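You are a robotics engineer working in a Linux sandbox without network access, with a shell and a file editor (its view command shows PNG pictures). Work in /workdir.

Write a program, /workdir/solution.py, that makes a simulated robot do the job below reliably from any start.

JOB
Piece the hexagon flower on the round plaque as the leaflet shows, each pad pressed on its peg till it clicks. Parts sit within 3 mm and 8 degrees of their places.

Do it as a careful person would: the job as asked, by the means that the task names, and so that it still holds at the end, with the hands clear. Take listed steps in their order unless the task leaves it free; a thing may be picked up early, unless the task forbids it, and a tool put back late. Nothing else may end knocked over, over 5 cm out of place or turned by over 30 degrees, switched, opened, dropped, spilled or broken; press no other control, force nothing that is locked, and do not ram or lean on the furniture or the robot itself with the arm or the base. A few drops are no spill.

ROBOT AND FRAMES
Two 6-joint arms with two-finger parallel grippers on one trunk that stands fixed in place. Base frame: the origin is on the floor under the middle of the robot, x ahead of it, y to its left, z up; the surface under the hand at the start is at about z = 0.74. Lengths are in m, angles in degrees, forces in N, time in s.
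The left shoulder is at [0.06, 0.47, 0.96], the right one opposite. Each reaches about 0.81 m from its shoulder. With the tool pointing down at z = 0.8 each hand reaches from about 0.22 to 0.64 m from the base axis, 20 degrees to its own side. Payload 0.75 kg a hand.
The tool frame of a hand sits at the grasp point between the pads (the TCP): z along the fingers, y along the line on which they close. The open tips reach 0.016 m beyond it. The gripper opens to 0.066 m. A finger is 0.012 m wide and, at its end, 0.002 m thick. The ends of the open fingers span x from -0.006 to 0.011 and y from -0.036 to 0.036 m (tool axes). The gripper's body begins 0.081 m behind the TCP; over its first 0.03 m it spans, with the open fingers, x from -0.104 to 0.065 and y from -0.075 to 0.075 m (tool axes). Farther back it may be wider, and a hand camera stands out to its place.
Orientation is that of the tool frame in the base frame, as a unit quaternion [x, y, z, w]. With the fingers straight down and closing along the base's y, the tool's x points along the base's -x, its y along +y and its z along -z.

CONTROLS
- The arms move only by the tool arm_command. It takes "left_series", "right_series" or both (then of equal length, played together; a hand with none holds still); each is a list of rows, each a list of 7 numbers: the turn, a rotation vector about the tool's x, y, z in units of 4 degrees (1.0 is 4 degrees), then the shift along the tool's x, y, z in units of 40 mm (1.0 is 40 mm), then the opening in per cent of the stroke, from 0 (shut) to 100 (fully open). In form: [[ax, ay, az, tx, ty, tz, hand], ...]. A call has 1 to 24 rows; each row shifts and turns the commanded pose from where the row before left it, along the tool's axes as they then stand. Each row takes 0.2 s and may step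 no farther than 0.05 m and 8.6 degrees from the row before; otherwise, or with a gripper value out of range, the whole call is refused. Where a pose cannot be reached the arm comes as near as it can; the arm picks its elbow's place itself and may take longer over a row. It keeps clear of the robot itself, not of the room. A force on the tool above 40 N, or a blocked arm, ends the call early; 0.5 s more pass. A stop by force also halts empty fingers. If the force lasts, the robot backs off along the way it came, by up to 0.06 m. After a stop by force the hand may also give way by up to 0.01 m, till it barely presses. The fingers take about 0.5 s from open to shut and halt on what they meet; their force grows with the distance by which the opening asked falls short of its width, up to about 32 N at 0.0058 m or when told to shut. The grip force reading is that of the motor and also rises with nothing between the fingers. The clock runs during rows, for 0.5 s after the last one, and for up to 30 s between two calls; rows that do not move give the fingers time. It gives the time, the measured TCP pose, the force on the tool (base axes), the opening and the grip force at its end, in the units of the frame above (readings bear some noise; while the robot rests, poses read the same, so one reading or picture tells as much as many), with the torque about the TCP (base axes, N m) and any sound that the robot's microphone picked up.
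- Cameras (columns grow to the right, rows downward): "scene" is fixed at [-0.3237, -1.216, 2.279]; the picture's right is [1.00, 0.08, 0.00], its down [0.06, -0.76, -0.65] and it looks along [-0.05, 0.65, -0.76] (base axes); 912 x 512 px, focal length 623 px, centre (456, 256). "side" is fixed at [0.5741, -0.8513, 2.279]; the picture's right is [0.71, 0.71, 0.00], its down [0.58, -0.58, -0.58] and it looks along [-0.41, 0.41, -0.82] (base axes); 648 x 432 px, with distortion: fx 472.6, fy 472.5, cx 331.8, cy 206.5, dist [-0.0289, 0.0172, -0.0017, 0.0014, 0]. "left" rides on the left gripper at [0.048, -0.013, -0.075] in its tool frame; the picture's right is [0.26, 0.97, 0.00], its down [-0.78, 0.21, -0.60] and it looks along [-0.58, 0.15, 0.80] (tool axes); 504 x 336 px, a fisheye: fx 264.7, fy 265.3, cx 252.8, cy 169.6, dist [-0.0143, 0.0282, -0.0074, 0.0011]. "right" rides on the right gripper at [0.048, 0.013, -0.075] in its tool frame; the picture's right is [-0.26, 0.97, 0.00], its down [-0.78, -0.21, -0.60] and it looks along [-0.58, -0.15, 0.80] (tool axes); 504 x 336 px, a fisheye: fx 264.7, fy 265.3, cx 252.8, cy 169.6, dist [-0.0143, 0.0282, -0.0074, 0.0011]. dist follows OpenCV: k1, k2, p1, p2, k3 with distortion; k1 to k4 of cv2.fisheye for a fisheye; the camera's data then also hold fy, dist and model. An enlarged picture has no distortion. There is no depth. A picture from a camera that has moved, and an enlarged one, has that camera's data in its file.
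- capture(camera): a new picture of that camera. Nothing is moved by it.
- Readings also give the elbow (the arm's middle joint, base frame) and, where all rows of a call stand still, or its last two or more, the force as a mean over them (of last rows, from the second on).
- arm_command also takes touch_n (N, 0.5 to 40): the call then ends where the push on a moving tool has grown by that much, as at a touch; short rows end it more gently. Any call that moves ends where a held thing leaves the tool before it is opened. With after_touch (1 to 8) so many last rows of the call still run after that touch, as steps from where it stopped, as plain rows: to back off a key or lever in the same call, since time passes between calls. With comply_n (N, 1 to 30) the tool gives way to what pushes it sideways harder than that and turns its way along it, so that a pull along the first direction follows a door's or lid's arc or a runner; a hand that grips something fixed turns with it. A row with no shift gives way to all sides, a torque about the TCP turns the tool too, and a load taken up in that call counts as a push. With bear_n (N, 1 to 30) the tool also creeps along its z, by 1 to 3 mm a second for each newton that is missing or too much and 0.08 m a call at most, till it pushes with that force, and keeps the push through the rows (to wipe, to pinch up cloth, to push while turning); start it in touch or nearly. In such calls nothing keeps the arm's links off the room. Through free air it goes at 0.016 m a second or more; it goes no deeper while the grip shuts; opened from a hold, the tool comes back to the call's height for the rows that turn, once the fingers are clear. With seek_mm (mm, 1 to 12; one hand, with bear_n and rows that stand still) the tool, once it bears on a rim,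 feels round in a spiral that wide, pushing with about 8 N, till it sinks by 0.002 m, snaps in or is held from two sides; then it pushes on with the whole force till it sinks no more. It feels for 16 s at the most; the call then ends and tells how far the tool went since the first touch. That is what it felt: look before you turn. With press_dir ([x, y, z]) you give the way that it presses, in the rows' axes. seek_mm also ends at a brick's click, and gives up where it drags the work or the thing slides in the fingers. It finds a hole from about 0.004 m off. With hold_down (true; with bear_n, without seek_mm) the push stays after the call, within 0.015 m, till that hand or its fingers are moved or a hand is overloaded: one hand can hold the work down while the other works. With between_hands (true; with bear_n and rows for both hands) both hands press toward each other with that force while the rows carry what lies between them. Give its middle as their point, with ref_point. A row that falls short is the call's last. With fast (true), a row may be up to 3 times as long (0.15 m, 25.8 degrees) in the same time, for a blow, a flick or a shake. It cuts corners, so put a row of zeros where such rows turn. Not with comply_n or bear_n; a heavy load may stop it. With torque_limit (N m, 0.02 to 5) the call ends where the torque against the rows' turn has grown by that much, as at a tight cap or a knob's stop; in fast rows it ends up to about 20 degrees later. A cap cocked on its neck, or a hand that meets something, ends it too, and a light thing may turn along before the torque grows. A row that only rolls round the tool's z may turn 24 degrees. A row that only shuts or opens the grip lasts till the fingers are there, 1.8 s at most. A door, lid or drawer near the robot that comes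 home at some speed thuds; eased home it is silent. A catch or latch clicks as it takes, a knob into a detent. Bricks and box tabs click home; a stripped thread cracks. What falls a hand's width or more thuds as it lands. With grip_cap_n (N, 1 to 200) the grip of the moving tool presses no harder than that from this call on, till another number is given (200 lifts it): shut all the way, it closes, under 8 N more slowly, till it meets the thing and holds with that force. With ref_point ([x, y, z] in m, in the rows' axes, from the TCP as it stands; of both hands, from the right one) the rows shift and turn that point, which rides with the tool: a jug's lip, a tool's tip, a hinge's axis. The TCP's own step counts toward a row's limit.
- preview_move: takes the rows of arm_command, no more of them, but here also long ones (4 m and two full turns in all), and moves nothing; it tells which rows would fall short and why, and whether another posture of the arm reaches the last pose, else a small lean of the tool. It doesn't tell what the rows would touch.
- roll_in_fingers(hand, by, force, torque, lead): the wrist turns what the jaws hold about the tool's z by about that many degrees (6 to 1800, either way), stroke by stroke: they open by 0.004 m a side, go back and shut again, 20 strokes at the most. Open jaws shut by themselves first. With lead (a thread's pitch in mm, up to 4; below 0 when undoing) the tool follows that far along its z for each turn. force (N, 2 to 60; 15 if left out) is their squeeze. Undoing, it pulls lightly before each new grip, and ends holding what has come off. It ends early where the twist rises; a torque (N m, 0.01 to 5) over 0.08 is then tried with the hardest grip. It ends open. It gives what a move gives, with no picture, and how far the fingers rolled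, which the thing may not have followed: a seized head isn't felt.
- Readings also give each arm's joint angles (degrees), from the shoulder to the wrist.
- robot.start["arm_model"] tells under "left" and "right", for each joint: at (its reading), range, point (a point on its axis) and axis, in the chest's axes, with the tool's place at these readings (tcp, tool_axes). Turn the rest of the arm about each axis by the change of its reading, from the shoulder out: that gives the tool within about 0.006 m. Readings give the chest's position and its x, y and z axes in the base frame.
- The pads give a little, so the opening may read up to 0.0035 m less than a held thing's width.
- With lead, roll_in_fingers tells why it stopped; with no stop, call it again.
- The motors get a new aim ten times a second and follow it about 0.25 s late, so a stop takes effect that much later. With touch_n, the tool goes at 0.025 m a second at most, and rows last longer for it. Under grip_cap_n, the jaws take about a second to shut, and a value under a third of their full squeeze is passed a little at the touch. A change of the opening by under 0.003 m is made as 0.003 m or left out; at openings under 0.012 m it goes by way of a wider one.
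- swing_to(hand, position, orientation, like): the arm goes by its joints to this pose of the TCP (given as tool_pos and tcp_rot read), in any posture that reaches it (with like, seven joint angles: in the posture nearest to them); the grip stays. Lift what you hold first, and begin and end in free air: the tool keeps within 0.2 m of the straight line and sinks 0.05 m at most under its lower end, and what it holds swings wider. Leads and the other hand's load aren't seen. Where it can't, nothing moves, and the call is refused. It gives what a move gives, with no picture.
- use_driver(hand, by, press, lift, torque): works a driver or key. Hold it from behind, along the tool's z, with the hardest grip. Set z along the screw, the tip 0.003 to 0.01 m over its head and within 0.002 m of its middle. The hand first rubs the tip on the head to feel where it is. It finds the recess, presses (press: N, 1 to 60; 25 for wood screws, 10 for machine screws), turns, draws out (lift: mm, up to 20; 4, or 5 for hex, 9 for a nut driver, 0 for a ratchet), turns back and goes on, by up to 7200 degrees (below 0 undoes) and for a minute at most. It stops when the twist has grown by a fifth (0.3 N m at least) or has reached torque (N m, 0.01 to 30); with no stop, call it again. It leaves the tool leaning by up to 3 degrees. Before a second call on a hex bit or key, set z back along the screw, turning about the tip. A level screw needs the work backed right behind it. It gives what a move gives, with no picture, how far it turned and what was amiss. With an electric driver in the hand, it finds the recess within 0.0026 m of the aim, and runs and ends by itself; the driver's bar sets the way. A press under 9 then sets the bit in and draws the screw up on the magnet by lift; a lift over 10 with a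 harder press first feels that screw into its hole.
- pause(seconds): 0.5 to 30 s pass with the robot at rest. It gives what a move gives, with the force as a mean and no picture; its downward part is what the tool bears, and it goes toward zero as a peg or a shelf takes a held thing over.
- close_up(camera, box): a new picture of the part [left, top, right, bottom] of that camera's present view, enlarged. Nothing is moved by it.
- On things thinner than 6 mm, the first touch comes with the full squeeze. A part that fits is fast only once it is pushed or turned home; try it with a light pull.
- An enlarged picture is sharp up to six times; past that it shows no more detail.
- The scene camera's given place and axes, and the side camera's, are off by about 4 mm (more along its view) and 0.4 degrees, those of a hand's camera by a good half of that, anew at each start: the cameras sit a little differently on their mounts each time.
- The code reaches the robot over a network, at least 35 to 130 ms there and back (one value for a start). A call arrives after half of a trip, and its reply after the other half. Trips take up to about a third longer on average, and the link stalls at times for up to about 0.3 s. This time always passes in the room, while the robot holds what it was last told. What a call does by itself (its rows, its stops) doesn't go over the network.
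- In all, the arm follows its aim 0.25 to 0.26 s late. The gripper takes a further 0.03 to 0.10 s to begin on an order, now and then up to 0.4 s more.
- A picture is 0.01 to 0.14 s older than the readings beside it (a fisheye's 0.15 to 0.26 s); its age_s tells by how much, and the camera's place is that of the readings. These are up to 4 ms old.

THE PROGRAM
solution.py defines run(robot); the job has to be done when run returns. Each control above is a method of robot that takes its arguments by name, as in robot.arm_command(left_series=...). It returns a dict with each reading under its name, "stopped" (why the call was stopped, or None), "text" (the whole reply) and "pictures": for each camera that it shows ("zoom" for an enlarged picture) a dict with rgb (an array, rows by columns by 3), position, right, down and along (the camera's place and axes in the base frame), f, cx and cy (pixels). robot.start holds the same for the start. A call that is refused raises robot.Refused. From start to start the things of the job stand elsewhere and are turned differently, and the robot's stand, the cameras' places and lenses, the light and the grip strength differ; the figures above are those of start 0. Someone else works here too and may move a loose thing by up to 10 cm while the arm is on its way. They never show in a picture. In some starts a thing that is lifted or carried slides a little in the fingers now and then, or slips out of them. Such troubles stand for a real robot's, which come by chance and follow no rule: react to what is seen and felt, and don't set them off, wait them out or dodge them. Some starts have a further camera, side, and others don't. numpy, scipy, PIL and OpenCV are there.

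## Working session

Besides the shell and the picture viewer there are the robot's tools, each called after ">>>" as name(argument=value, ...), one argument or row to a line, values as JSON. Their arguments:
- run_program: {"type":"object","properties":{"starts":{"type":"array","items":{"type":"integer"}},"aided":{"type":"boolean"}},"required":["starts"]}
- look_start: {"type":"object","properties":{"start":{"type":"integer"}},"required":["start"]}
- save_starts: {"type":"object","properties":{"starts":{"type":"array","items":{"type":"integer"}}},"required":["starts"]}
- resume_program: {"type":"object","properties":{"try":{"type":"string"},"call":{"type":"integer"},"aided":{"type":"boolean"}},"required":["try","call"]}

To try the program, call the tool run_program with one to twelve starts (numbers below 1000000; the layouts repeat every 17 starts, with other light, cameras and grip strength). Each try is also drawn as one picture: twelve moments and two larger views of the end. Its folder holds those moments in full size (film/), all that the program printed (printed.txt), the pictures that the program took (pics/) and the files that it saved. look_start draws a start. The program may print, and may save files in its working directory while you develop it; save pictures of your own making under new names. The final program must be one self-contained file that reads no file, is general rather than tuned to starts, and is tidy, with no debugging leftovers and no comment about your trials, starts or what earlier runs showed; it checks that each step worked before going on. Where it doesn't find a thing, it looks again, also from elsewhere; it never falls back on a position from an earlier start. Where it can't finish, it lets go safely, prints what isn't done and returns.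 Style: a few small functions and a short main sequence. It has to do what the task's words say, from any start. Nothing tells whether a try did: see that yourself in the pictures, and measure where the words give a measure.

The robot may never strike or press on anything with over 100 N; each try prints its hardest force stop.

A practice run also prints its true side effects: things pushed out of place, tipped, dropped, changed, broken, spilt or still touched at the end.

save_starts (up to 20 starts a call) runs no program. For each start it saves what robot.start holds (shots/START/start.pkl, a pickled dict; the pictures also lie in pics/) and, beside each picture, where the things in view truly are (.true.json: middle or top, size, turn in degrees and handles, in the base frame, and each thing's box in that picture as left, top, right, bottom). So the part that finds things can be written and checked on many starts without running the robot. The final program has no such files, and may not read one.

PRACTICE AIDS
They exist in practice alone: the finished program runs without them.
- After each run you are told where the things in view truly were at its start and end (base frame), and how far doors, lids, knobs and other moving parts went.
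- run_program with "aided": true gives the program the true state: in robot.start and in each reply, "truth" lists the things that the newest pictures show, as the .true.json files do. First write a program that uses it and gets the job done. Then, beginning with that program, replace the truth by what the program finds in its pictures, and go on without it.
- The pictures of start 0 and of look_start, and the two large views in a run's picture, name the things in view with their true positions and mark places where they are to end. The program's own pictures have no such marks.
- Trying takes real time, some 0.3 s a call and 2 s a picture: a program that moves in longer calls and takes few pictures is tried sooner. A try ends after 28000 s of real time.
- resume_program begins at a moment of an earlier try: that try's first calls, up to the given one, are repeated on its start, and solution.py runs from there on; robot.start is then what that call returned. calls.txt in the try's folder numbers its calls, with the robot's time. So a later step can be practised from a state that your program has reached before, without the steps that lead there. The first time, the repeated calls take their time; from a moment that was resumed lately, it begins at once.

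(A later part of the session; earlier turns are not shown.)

View /workdir/v/all0.png

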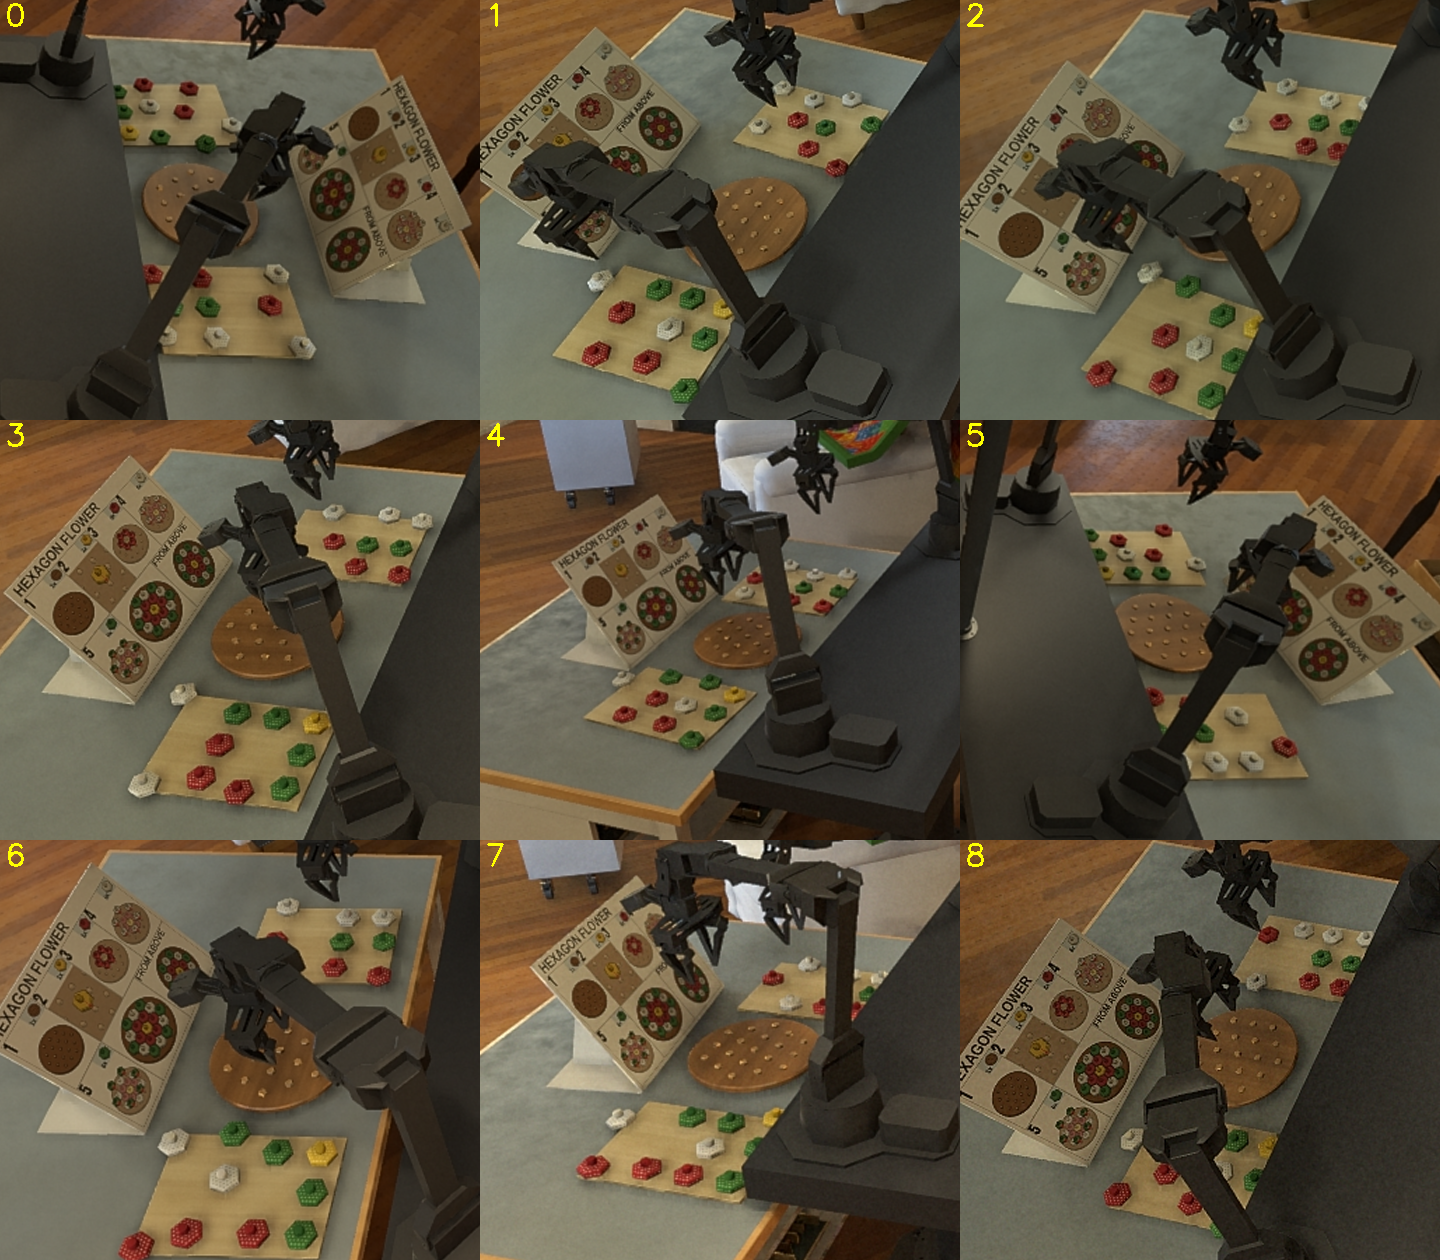

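View /workdir/v/all1.png

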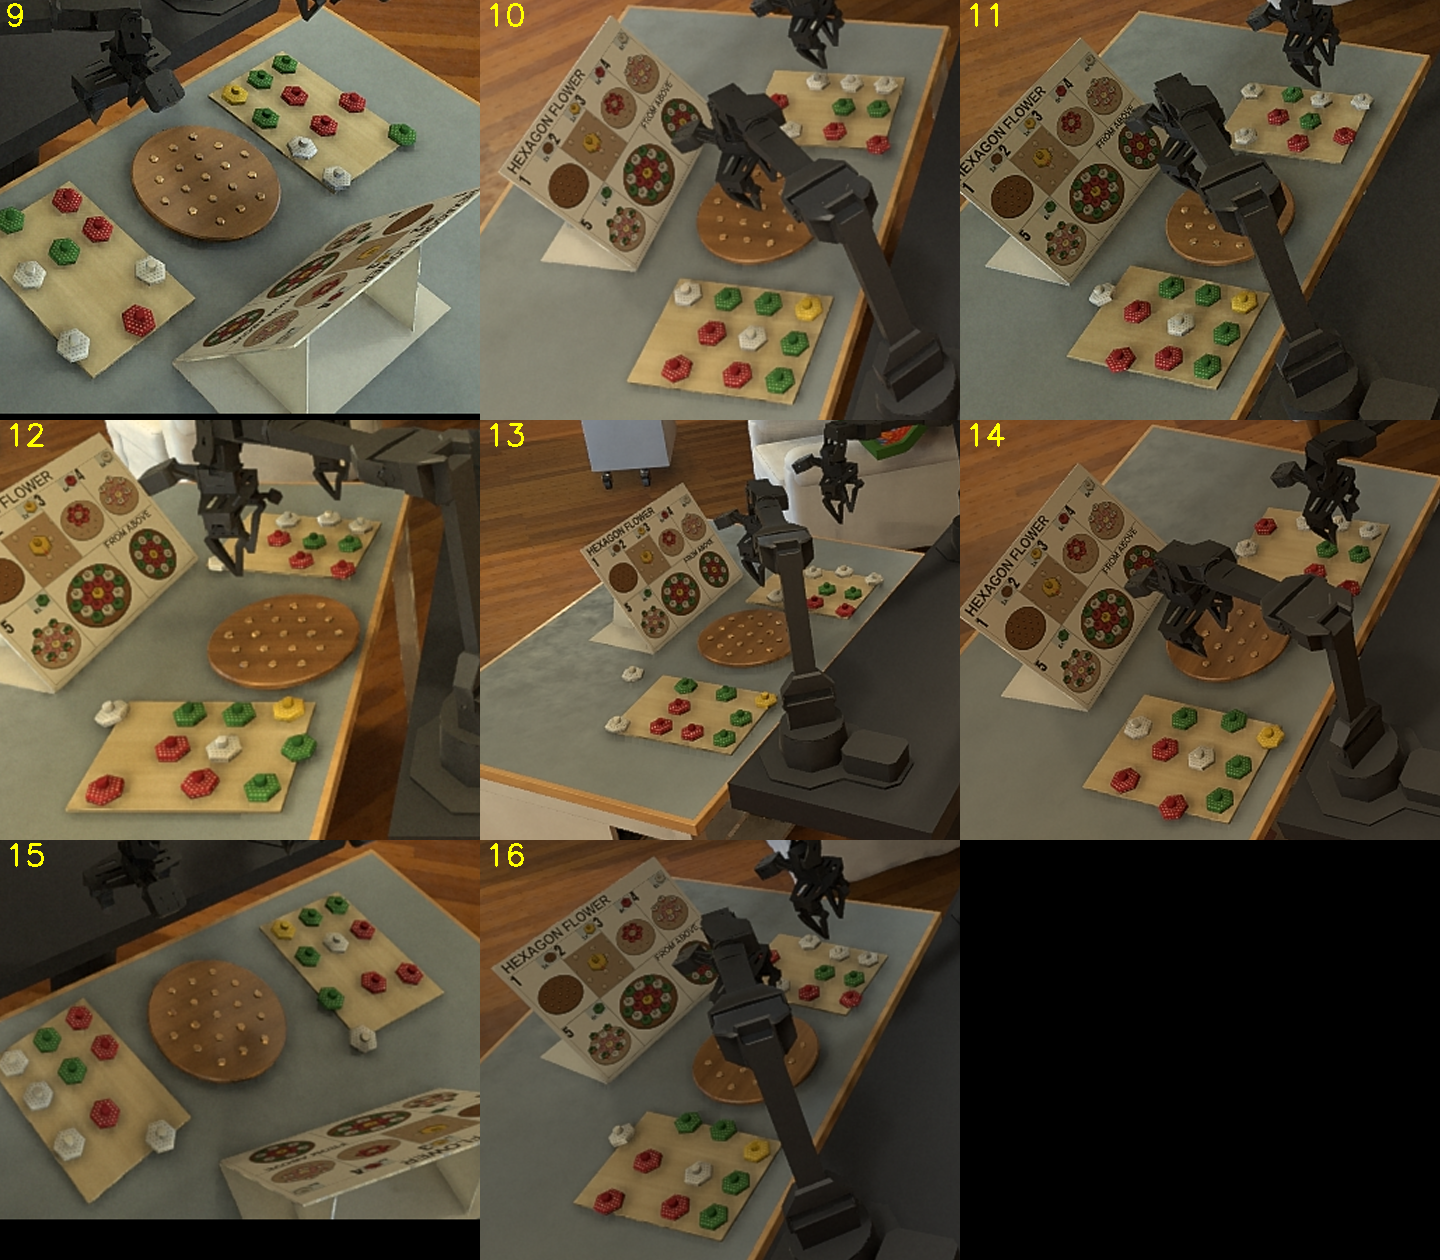

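```bash
cd /workdir; cat > solution.py <<'E'
import numpy as np, cv2, pickle
from scipy.spatial.transform import Rotation as Rot
def save(name, r):
    for c,p in r['pictures'].items():
        cv2.imwrite(f'{name}_{c}.png', p['rgb'][...,::-1])
    print(name, {k:v for k,v in r.items() if k not in ('pictures','text','truth','arm_model')})
def run(robot):
    s=robot.start
    print(len(s.get('truth',[])), s.get('truth'))
    r=robot.swing_to(hand='left', position=[0.33,0.42,1.0], orientation=[0,1,0,0])
    print(r['text'])
    q=(Rot.from_euler('y',-25,degrees=True)*Rot.from_quat([0,1,0,0])).as_quat()
    r=robot.swing_to(hand='right', position=[0.42,0.0,1.02], orientation=list(q))
    print(r['text'])
    r=robot.capture(camera='right'); save('a',r)
    r=robot.close_up(camera='right',box=[130,20,430,220]); save('b',r)
    print({k:v for k,v in r['pictures']['zoom'].items() if k!='rgb'}, r['pictures']['zoom']['rgb'].shape)
    r=robot.close_up(camera='scene',box=[750,160,900,330]); save('c',r)
    print({k:v for k,v in r['pictures']['zoom'].items() if k!='rgb'}, r['pictures']['zoom']['rgb'].shape)
    r=robot.swing_to(hand='right', position=[0.33,0.10,0.85], orientation=[0,1,0,0])
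    r=robot.capture(camera='right'); save('d',r)
    r=robot.close_up(camera='right',box=[150,20,350,170]); save('e',r)
    print({k:v for k,v in r['pictures']['zoom'].items() if k!='rgb'}, r['pictures']['zoom']['rgb'].shape)
    r=robot.swing_to(hand='right', position=[0.33,-0.10,0.83], orientation=[0,1,0,0])
    r=robot.capture(camera='right'); save('f',r)
    r=robot.close_up(camera='right',box=[150,20,350,170]); save('g',r)
    r=robot.arm_command(right_series=[[0,0,0,0,0,0,0]]*3); save('h',r)
    print(r['text'])
    r=robot.capture(camera='right'); save('i',r)
    print(r['text'])
E
```

```text
(no output)
```

>>> run_program(
  starts=[0],
  aided=true,
)

```text
start 0: the program crashed; ended at 3 s after 6 calls; force stops 0; side effects: none; picture: runs/002_start0/film.png
truly, at the start (base frame, m): round plaque middle [0.359, 0.126, 0.751], turned -86.0 degrees; hexagon pad middle [0.224, 0.347, 0.761], turned -85.0 degrees; hexagon pad middle [0.322, -0.082, 0.761], turned -87.0 degrees; hexagon pad middle [0.399, 0.522, 0.761], turned -139.0 degrees; hexagon pad middle [0.22, -0.08, 0.761], turned -140.0 degrees; hexagon pad middle [0.456, -0.141, 0.761], turned 107.0 degrees; hexagon pad middle [0.283, 0.526, 0.761], turned -21.0 degrees; hexagon pad middle [0.371, 0.433, 0.761], turned -85.0 degrees; hexagon pad middle [0.481, 0.393, 0.761], turned 169.0 degrees; hexagon pad middle [0.218, 0.421, 0.761], turned -85.0 degrees; hexagon pad middle [0.329, -0.229, 0.761], turned -87.0 degrees; hexagon pad middle [0.212, 0.495, 0.761], turned -85.0 degrees; hexagon pad middle [0.497, -0.239, 0.761], turned -98.0 degrees; hexagon pad middle [0.249, -0.159, 0.761], turned -87.0 degrees; hexagon pad middle [0.487, -0.06, 0.761], turned 95.0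 degrees; hexagon pad middle [0.407, 0.322, 0.76], turned -108.0 degrees
truly, at the end (base frame, m): round plaque middle [0.359, 0.126, 0.751], turned -86.0 degrees; hexagon pad middle [0.224, 0.347, 0.761], turned -85.0 degrees; hexagon pad middle [0.322, -0.082, 0.761], turned -87.0 degrees; hexagon pad middle [0.399, 0.522, 0.761], turned -139.0 degrees; hexagon pad middle [0.22, -0.08, 0.761], turned -140.0 degrees; hexagon pad middle [0.456, -0.141, 0.761], turned 107.0 degrees; hexagon pad middle [0.283, 0.526, 0.761], turned -21.0 degrees; hexagon pad middle [0.371, 0.433, 0.761], turned -85.0 degrees; hexagon pad middle [0.481, 0.393, 0.761], turned 169.0 degrees; hexagon pad middle [0.218, 0.421, 0.761], turned -85.0 degrees; hexagon pad middle [0.329, -0.229, 0.761], turned -87.0 degrees; hexagon pad middle [0.212, 0.495, 0.761], turned -85.0 degrees; hexagon pad middle [0.497, -0.239, 0.761], turned -98.0 degrees; hexagon pad middle [0.249, -0.159, 0.761], turned -87.0 degrees; hexagon pad middle [0.487, -0.06, 0.761], turned 95.0 degrees; hexagon pad middle [0.407, 0.322, 0.76], turned -108.0 degrees
[10.8, -13.4, 0.0, 117.1, -0.1, 77.6, 10.8]
left_elbow: [0.0479, 0.4722, 1.2661]
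right_tool_pos: [0.3502, -0.0318, 1.0077]
right_tcp_rot: [-0.004, 1.0, -0.01, -0.006]
right_contact_force: [2.4, 4.8, 2.6]
right_torque: [-0.08, -0.04, -0.01]
right_grip_width: 0.066
right_gripper_force: 0.0
right_joint angles: [56.5, 38.9, 0.0, 41.3, 0.0, 101.2, 56.0]
right_elbow: [0.1901, -0.2741, 1.1562]
chest position: [-0.0001, -0.0001, 0.96]
chest axes: [[1.0, 0.0, 0.0], [0.0, 1.0, 0.0], [0.0, 0.0, 1.0]]
clock: 2.6
left_tool_pos: [0.3295, 0.4187, 0.9949]
left_tcp_rot: [0.0, 1.0, 0.003, -0.01]
left_contact_force: [7.4, -3.6, 1.7]
left_torque: [-0.01, 0.12, 0.14]
left_grip_width: 0.066
left_gripper_force: 0.1
left_joint angles: [10.8, -13.7, 0.0, 117.4, -0.1, 77.6, 10.8]
left_elbow: [0.047, 0.4721, 1.266]
right_tool_pos: [0.4196, -0.0029, 1.0072]
right_tcp_rot: [-0.003, 0.979, -0.013, 0.205]
right_contact_force: [-9.7, -17.3, -5.7]
right_torque: [-0.04, 0.14, 0.05]
right_grip_width: 0.066
right_gripper_force: 0.1
right_joint angles: [59.4, 45.0, 0.0, 33.5, -21.0, 90.1, 56.8]
right_elbow: [0.189, -0.251, 1.13]
chest position: [-0.0001, -0.0001, 0.96]
chest axes: [[1.0, 0.0, 0.0], [0.0, 1.0, 0.0], [0.0, 0.0, 1.0]]
a {'stopped': None, 'taken': ''}
b {'stopped': None, '1.28 times; it has an f, cx and cy of its own': ''}
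{'position': array([0.3465, 0.0105, 1.0571]), 'right': array([0.2335, 0.9691, 0.079 ]), 'down': array([ 0.4659, -0.1829,  0.8657]), 'along': array([ 0.8535, -0.1653, -0.4942]), 'f': 340.1, 'cx': 193.4, 'cy': 343.7, 'age_s': 0.245} (504, 504, 3)
c {'stopped': None, '3.01 times; it has an f, cx and cy of its own': ''}
{'position': array([-0.3237, -1.216 ,  2.279 ]), 'right': array([0.997, 0.077, 0.   ]), 'down': array([ 0.0584, -0.7561, -0.6518]), 'along': array([-0.0502,  0.6499, -0.7584]), 'f': 1877.5, 'cx': -461.4, 'cy': 289.1, 'age_s': 0.123} (512, 912, 3)
Traceback (most recent call last):
  File "solution.py", line 20, in run
    r=robot.swing_to(hand='right', position=[0.33,0.10,0.85], orientation=[0,1,0,0])
Refused: it found no way there; nothing moved
```

```bash
cd /workdir; ls -R runs | head -60; cat runs/002_start0/calls.txt; head -c 1500 runs/002_start0/printed.txt
```

```text
runs:
002_start0

runs/002_start0:
a_right.png
b_zoom.png
c_zoom.png
calls.txt
film
film.png
pics
printed.txt
solution.py

runs/002_start0/film:
00_0s.png
01_0s.png
02_0s.png
03_0s.png
04_0s.png
05_0s.png
06_3s.png
07_3s.png
08_3s.png
09_3s.png
10_3s.png
11_3s.png

runs/002_start0/pics:
000_left.json
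000_left.png
000_right.json
000_right.png
000_scene.json
000_scene.png
000_side.json
000_side.png
003_right.json
003_right.png
004_zoom.json
004_zoom.png
005_zoom.json
005_zoom.png
1 1.4 s swing_to
2 2.6 s swing_to
3 2.7 s capture
4 2.8 s close_up
5 2.8 s close_up
16 [{'name': 'round plaque', 'centre': [0.359, 0.126, 0.751], 'size': [0.26, 0.26, 0.022], 'yaw': -86.0, 'tilt': 0, 'foot_top_z': [0.74, 0.762]}, {'name': 'hexagon pad', 'centre': [0.224, 0.347, 0.761], 'size': [0.046, 0.053, 0.026], 'yaw': -85.0, 'tilt': 0, 'foot_top_z': [0.748, 0.773]}, {'name': 'hexagon pad', 'centre': [0.322, -0.082, 0.761], 'size': [0.046, 0.053, 0.026], 'yaw': -87.0, 'tilt': 0, 'foot_top_z': [0.748, 0.773]}, {'name': 'hexagon pad', 'centre': [0.399, 0.522, 0.761], 'size': [0.046, 0.053, 0.026], 'yaw': -139.0, 'tilt': 0, 'foot_top_z': [0.748, 0.773]}, {'name': 'hexagon pad', 'centre': [0.22, -0.08, 0.761], 'size': [0.046, 0.053, 0.026], 'yaw': -140.0, 'tilt': 0, 'foot_top_z': [0.748, 0.773]}, {'name': 'hexagon pad', 'centre': [0.456, -0.141, 0.761], 'size': [0.046, 0.053, 0.026], 'yaw': 107.0, 'tilt': 0, 'foot_top_z': [0.748, 0.773]}, {'name': 'hexagon pad', 'centre': [0.283, 0.526, 0.761], 'size': [0.046, 0.053, 0.026], 'yaw': -21.0, 'tilt': 0, 'foot_top_z': [0.748, 0.773]}, {'name': 'hexagon pad', 'centre': [0.371, 0.433, 0.761], 'size': [0.046, 0.053, 0.026], 'yaw': -85.0, 'tilt': 0, 'foot_top_z': [0.748, 0.773]}, {'name': 'hexagon pad', 'centre': [0.481, 0.393, 0.761], 'size': [0.046, 0.053, 0.026], 'yaw': 169.0, 'tilt': 0, 'foot_top_z': [0.748, 0.773]}, {'name': 'hexagon pad', 'centre': [0.218, 0.421, 0.761], 'size': [0.046, 0.053, 0.026], 'yaw': -85.0, 'tilt': 0, 'foot_top_z': [0.748, 0.773]}, {'name': 'hexagon pad', 'centre': [0.329, -0.229, 0.761
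```

View /workdir/runs/002_start0/b_zoom.png

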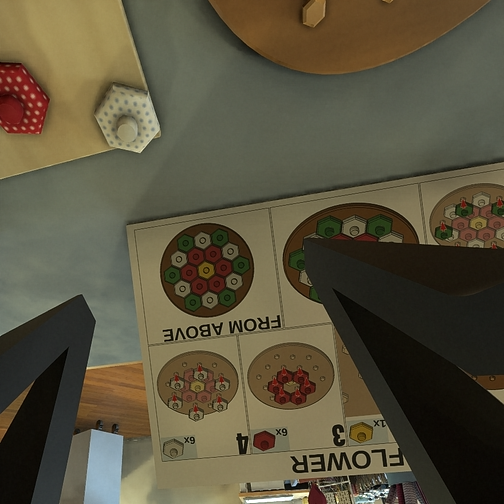

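View /workdir/runs/002_start0/c_zoom.png

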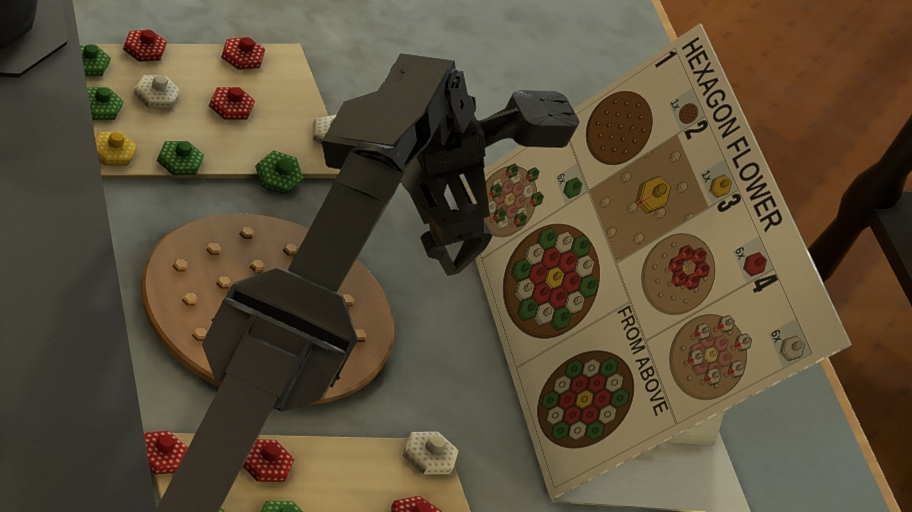

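View /workdir/runs/002_start0/a_right.png

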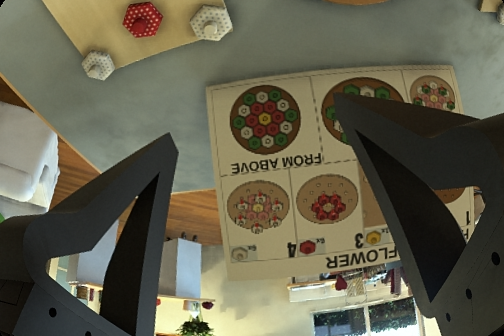

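```bash
cd /workdir
cat > /tmp/c.py <<'E'
import pickle, json, numpy as np
for i in range(17):
    s=pickle.load(open(f'shots/{i}/start.pkl','rb'))
    th={}
    for c in s['pictures']:
        for t in json.load(open(f'shots/{i}/pics/000_{c}.true.json'))['things']:
            th[(t['name'],tuple(t['centre']))]=t
    pl=[t for t in th.values() if 'plaque' in t['name']][0]
    P=np.array([t['centre'] for t in th.values() if 'pad' in t['name']])
    tl=[t['tilt'] for t in th.values() if t['tilt']>0]
    oth=set(t['name'] for t in th.values())-{'round plaque','hexagon pad'}
    L=np.array([.06,.47]);R=np.array([.06,-.47]);c=np.array(pl['centre'][:2])
    a=np.linspace(0,6.28,60);ring=c+.095*np.c_[np.cos(a),np.sin(a)]
    dl=np.linalg.norm(P[:,:2]-L,axis=1);dr=np.linalg.norm(P[:,:2]-R,axis=1)
    print(i,c,'L %.2f R %.2f worstpeg %.3f'%(np.linalg.norm(c-L),np.linalg.norm(c-R),np.minimum(np.linalg.norm(ring-L,axis=1),np.linalg.norm(ring-R,axis=1)).max()),len(P),'pad near %.2f far %.2f'%(np.minimum(dl,dr).min(),np.minimum(dl,dr).max()),'x %.2f %.2f y %.2f %.2f'%(P[:,0].min(),P[:,0].max(),P[:,1].min(),P[:,1].max()),'z',sorted(set(P[:,2].tolist())),tl,oth, 'mind %.3f'%np.sort(np.linalg.norm(P[:,None,:2]-P[None,:,:2],axis=2),axis=1)[:,1].min(), 'plq %.3f'%np.linalg.norm(P[:,:2]-c,axis=1).min())
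E
python3 /tmp/c.py
```

```text
0 [0.359 0.126] L 0.46 R 0.67 worstpeg 0.551 15 pad near 0.15 far 0.59 x 0.21 0.50 y -0.24 0.53 z [0.76, 0.761] [18] set() mind 0.074 plq 0.202
1 [0.376 0.159] L 0.44 R 0.70 worstpeg 0.538 15 pad near 0.21 far 0.58 x 0.26 0.57 y -0.24 0.54 z [0.757, 0.761] [11] set() mind 0.074 plq 0.217
2 [0.385 0.125] L 0.47 R 0.68 worstpeg 0.569 15 pad near 0.18 far 0.56 x 0.22 0.49 y -0.25 0.53 z [0.758, 0.761] [16] set() mind 0.074 plq 0.198
3 [ 0.452 -0.017] L 0.63 R 0.60 worstpeg 0.673 15 pad near 0.25 far 0.58 x 0.26 0.56 y -0.41 0.37 z [0.758, 0.761] [13] set() mind 0.074 plq 0.221
4 [0.426 0.03 ] L 0.57 R 0.62 worstpeg 0.655 15 pad near 0.28 far 0.58 x 0.31 0.61 y -0.36 0.44 z [0.758, 0.761] [13] set() mind 0.074 plq 0.207
5 [0.334 0.055] L 0.50 R 0.59 worstpeg 0.585 15 pad near 0.18 far 0.47 x 0.21 0.49 y -0.32 0.44 z [0.761] [] set() mind 0.074 plq 0.212
6 [0.463 0.042] L 0.59 R 0.65 worstpeg 0.677 15 pad near 0.28 far 0.58 x 0.31 0.59 y -0.36 0.43 z [0.761] [] set() mind 0.074 plq 0.182
7 [0.38  0.177] L 0.43 R 0.72 worstpeg 0.529 15 pad near 0.17 far 0.56 x 0.23 0.52 y -0.20 0.57 z [0.758, 0.761] [13] set() mind 0.074 plq 0.197
8 [0.387 0.005] L 0.57 R 0.58 worstpeg 0.628 15 pad near 0.20 far 0.50 x 0.22 0.51 y -0.38 0.37 z [0.757, 0.761] [9] set() mind 0.074 plq 0.197
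9 [0.397 0.154] L 0.46 R 0.71 worstpeg 0.557 15 pad near 0.23 far 0.59 x 0.27 0.54 y -0.24 0.53 z [0.761] [] set() mind 0.073 plq 0.227
10 [0.488 0.042] L 0.61 R 0.67 worstpeg 0.695 15 pad near 0.28 far 0.55 x 0.31 0.56 y -0.33 0.41 z [0.761] [] set() mind 0.074 plq 0.214
11 [0.465 0.054] L 0.58 R 0.66 worstpeg 0.673 15 pad near 0.28 far 0.58 x 0.33 0.61 y -0.33 0.43 z [0.758, 0.761] [14] set() mind 0.073 plq 0.203
12 [0.44  0.107] L 0.53 R 0.69 worstpeg 0.621 15 pad near 0.31 far 0.66 x 0.35 0.66 y -0.30 0.46 z [0.758, 0.761] [13] set() mind 0.074 plq 0.195
13 [0.485 0.021] L 0.62 R 0.65 worstpeg 0.699 15 pad near 0.27 far 0.64 x 0.31 0.67 y -0.36 0.41 z [0.753, 0.761] [] set() mind 0.074 plq 0.199
14 [0.508 0.18 ] L 0.53 R 0.79 worstpeg 0.629 15 pad near 0.25 far 0.67 x 0.31 0.58 y -0.18 0.59 z [0.761] [] set() mind 0.074 plq 0.225
15 [0.393 0.082] L 0.51 R 0.64 worstpeg 0.606 15 pad near 0.23 far 0.58 x 0.27 0.56 y -0.28 0.48 z [0.759, 0.761] [14] set() mind 0.074 plq 0.221
16 [0.455 0.029] L 0.59 R 0.64 worstpeg 0.675 15 pad near 0.29 far 0.58 x 0.33 0.61 y -0.35 0.42 z [0.759, 0.761] [16] set() mind 0.071 plq 0.200
```

```bash
cd /workdir; mkdir -p dev; cat > dev/base.py <<'E'
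import numpy as np, cv2, pickle, time
from scipy.spatial.transform import Rotation as Rot
np.set_printoptions(precision=4, suppress=True, linewidth=200)
DOWN=Rot.from_quat([0,1,0,0]).as_matrix()
def rz(d): return Rot.from_euler('z',d,degrees=True).as_matrix()
def ry(d): return Rot.from_euler('y',d,degrees=True).as_matrix()
def tool(yaw=0,tilt=0): return rz(yaw)@ry(-tilt)@DOWN
def rv(R): return np.degrees(Rot.from_matrix(R).as_rotvec())
LOG=[]
class Arm:
    def __init__(s,robot,side):
        s.robot=robot; s.side=side; s.take(robot.start); s.cp,s.cR=s.p.copy(),s.R.copy(); s.grip=100
    def take(s,r):
        s.r=r; s.p=np.array(r[s.side+'_tool_pos']); s.R=Rot.from_quat(r[s.side+'_tcp_rot']).as_matrix()
        s.q=np.array(r[s.side+'_joint angles']); s.F=np.array(r[s.side+'_contact_force']); s.w=r[s.side+'_grip_width']
    def rows(s,p,R,step=.04,ang=8,n=1):
        d=np.array(p)-s.cp; w=Rot.from_matrix(s.cR.T@R).as_rotvec()
        n=max(n,int(np.ceil(np.linalg.norm(d)/step)),int(np.ceil(np.degrees(np.linalg.norm(w))/ang)))
        out=[]
        for i in range(n):
            out.append([*(np.degrees(w)/n/4),*(s.cR.T@d/n/.04),s.grip])
            s.cR=s.cR@Rot.from_rotvec(w/n).as_matrix()
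        s.cp=np.array(p,float)
        return [[float(x) for x in r] for r in out]
    def send(s,rows,**k):
        while rows:
            r=s.robot.arm_command(**{s.side+'_series':rows[:24]},**k); rows=rows[24:]; s.take(r)
        return r
    def go(s,p,R=None,step=.04,n=1,hold=0,**k):
        R=s.cR if R is None else R
        r=s.send(s.rows(p,R,step=step,n=n)+[[0]*6+[s.grip]]*hold,**k); s.show(); return r
    def show(s,t=''):
        print(t,s.side,'t',s.r['clock'],'cmd',s.cp,'err mm',np.round((s.p-s.cp)*1e3,1),'deg',np.round(rv(s.R@s.cR.T),1),'F',s.F,'w',s.w,'q',s.q,s.r['stopped'] or '')
    def shot(s,name,box=None):
        r=s.robot.close_up(camera=s.side,box=box) if box else s.robot.capture(camera=s.side)
        pic=list(r['pictures'].values())[0]
        cv2.imwrite(name+'.png',pic['rgb'][...,::-1])
        pickle.dump(dict(pic=pic,p=s.p,R=s.R,q=s.q,cp=s.cp,cR=s.cR,side=s.side,truth=r.get('truth'),w=s.w),open(name+'.pkl','wb'))
        return pic
E
cat > dev/e1.py <<'E'
def run(robot):
    L=Arm(robot,'left'); R=Arm(robot,'right')
    R.go([.3,-.25,1.0],tool())
    r=L.go([.36,.3,.95],tool()); print(r['text']); print(list(r['pictures']))
    for i in range(3): L.go(L.cp)
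    for i in range(6): L.go(L.cp+[.001,0,0])
    for i in range(8): L.go(L.cp-[.001,0,0])
    for i in range(6): L.go(L.cp+[0,.001,0])
    for i in range(8): L.go(L.cp-[0,.001,0])
    for i in range(6): L.go(L.cp+[0,0,.002])
    for i in range(6): L.go(L.cp-[0,0,.002])
    k=0
    for p,y,t in [([.43,.126,.95],0,0),([.40,.126,.88],0,0),([.38,.126,.83],0,0),([.36,.126,.80],0,0),([.36,.126,.80],-45,0),([.36,.126,.80],-45,25),([.36,.126,.86],0,-20)]:
        L.go(p,tool(y,t),hold=1); L.shot(f'p{k}'); L.shot(f'pz{k}',[152,20,352,220]); k+=1
    L.go([.371,.433,.88],tool()); L.shot('a0'); 
    L.go([.371,.433,.81],tool()); L.shot('a1'); L.shot('az1',[172,50,332,210])
    L.go([.371,.433,.79],tool()); L.shot('a2'); L.shot('az2',[172,50,332,210])
    L.grip=0; L.go([.371,.433,.82],hold=3); L.shot('a3'); L.shot('az3',[172,80,332,240])
    L.go([.371,.433,.95])
E
cat dev/base.py dev/e1.py > solution.py
```

```text
(no output)
```

>>> run_program(
  starts=[0],
  aided=true,
)

```text
start 0: the program ran to its end; ended at 56 s after 78 calls; force stops 0; side effects: none; picture: runs/003_start0/film.png
truly, at the start (base frame, m): round plaque middle [0.359, 0.126, 0.751], turned -86.0 degrees; hexagon pad middle [0.224, 0.347, 0.761], turned -85.0 degrees; hexagon pad middle [0.322, -0.082, 0.761], turned -87.0 degrees; hexagon pad middle [0.399, 0.522, 0.761], turned -139.0 degrees; hexagon pad middle [0.22, -0.08, 0.761], turned -140.0 degrees; hexagon pad middle [0.456, -0.141, 0.761], turned 107.0 degrees; hexagon pad middle [0.283, 0.526, 0.761], turned -21.0 degrees; hexagon pad middle [0.371, 0.433, 0.761], turned -85.0 degrees; hexagon pad middle [0.481, 0.393, 0.761], turned 169.0 degrees; hexagon pad middle [0.218, 0.421, 0.761], turned -85.0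 degrees; hexagon pad middle [0.329, -0.229, 0.761], turned -87.0 degrees; hexagon pad middle [0.212, 0.495, 0.761], turned -85.0 degrees; hexagon pad middle [0.497, -0.239, 0.761], turned -98.0 degrees; hexagon pad middle [0.249, -0.159, 0.761], turned -87.0 degrees; hexagon pad middle [0.487, -0.06, 0.761], turned 95.0 degrees; hexagon pad middle [0.407, 0.322, 0.76], turned -108.0 degrees
truly, at the end (base frame, m): round plaque middle [0.359, 0.126, 0.751], turned -86.0 degrees; hexagon pad middle [0.224, 0.347, 0.761], turned -85.0 degrees; hexagon pad middle [0.322, -0.082, 0.761], turned -87.0 degrees; hexagon pad middle [0.399, 0.522, 0.761], turned -139.0 degrees; hexagon pad middle [0.22, -0.08, 0.761], turned -140.0 degrees; hexagon pad middle [0.456, -0.141, 0.761], turned 107.0 degrees; hexagon pad middle [0.283, 0.526, 0.761], turned -21.0 degrees; hexagon pad middle [0.371, 0.433, 0.761], turned -85.0 degrees; hexagon pad middle [0.481, 0.393, 0.761], turned 169.0 degrees; hexagon pad middle [0.218, 0.421, 0.761], turned -85.0 degrees; hexagon pad middle [0.329, -0.229, 0.761], turned -87.0 degrees; hexagon pad middle [0.212, 0.495, 0.761], turned -85.0 degrees; hexagon pad middle [0.497, -0.239, 0.761], turned -98.0 degrees; hexagon pad middle [0.249, -0.159, 0.761], turned -87.0 degrees; hexagon pad middle [0.487, -0.06, 0.761], turned 95.0 degrees; hexagon pad middle [0.407, 0.322, 0.76], turned -108.0 degrees
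F [ 0.6  0.3 -2.6] w 0.066 q [ 29.7   0.8   0.  109.5  -0.1  70.3  29.9] 
 left t 34.4 cmd [0.358 0.298 0.956] err mm [ 1.3  1.4 -0.6] deg [0.1 0.  0.2] F [ 3.7 -1.1  0.2] w 0.066 q [ 29.7   0.8   0.  109.5  -0.1  69.9  29.9] 
 left t 35.2 cmd [0.358 0.298 0.954] err mm [2.2 0.9 1.5] deg [ 0.  -0.3  0.2] F [2.3 0.3 2.8] w 0.066 q [ 29.7   0.8   0.  109.5  -0.1  69.5  29.9] 
 left t 36.0 cmd [0.358 0.298 0.952] err mm [3.2 0.3 3.4] deg [-0.2 -0.5  0.2] F [ 2.8 -0.7  3.9] w 0.066 q [ 29.8   0.8   0.  109.6  -0.1  69.2  29.9] 
 left t 36.7 cmd [0.358 0.298 0.95 ] err mm [3.4 0.1 5. ] deg [-0.3 -0.6  0.2] F [ 2.6 -1.3  4.1] w 0.066 q [ 29.8   0.8   0.  109.6  -0.1  69.   29.9] 
 left t 38.5 cmd [0.43  0.126 0.95 ] err mm [ 0.1  2.1 -1. ] deg [ 0.3  0.  -0. ] F [-12.4  11.7  -3.7] w 0.066 q [42.8 31.5  0.  65.4 -0.3 83.5 42.8] 
 left t 39.9 cmd [0.4   0.126 0.88 ] err mm [ 2.9  1.7 -3.4] deg [0.6 0.1 0.1] F [ 8.4 -7.7 -0.3] w 0.066 q [45.1 31.3  0.  80.  -0.3 69.2 45.2] 
 left t 41.2 cmd [0.38  0.126 0.83 ] err mm [4.9 0.7 5.7] deg [-0.2 -0.6  0.2] F [ 2.1 -1.2  3.1] w 0.066 q [46.7 32.   0.  87.4 -0.4 60.  47. ] 
 left t 42.4 cmd [0.36  0.126 0.8  ] err mm [5.  1.3 5.5] deg [-0.1 -0.6  0.1] F [ 3.  -1.2  3.4] w 0.066 q [48.5 32.9  0.  92.7 -0.5 54.  48.8] 
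 left t 44.5 cmd [0.36  0.126 0.8  ] err mm [3.9 3.2 1.6] deg [ 0.5 -0.5  0.6] F [-2.2  2.5  3.1] w 0.066 q [48.6 33.3  0.  92.8 -0.8 54.   4.6] 
 left t 46.3 cmd [0.36  0.126 0.8  ] err mm [ 4.5  2.8 -5.1] deg [ 0.8 -0.2  0.3] F [ 8.3 -7.  -5.5] w 0.066 q [ 49.4  25.2   0.  114.7  -9.4  16.   13. ] 
 left t 48.9 cmd [0.36  0.126 0.86 ] err mm [0.1 1.4 0.8] deg [ 0.6 -0.5 -0.7] F [-10.    9.5   0.6] w 0.066 q [43.3 36.7  0.  76.  12.8 82.5 39.2] 
 left t 51.2 cmd [0.371 0.433 0.88 ] err mm [ 1.5 -3.  -0.4] deg [-0.2  0.2  0.5] F [ 9.9 -0.7 -1.3] w 0.066 q [  7.1   2.8   0.  123.5   0.4  53.9   7.3] 
 left t 52.3 cmd [0.371 0.433 0.81 ] err mm [ 5.4 -3.1  6.6] deg [-0.3 -0.8  0.5] F [ 1.7 -1.2  3.1] w 0.066 q [  7.1  11.5   0.  127.3   0.3  40.4   7.1] 
 left t 53.2 cmd [0.371 0.433 0.79 ] err mm [ 6.4 -2.9  5.9] deg [-0.3 -0.9  0.5] F [ 1.6 -0.4  4.6] w 0.066 q [  7.1  15.    0.  127.8   0.3  36.4   7.1] 
 left t 54.8 cmd [0.371 0.433 0.82 ] err mm [-2.1 -2.8 -3.4] deg [-0.3  0.6  0. ] F [ 1.2 -0.4 -6.9] w 0.0 q [  7.1  11.2   0.  127.8   0.6  41.6   6.6] 
 left t 56.3 cmd [0.371 0.433 0.95 ] err mm [-2.4 -3.  -6.1] deg [-0.3  0.7 -0.3] F [-1.3 -1.  -5.8] w 0.0 q [  7.1  -4.    0.  117.5   0.5  67.1   6.6]
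```

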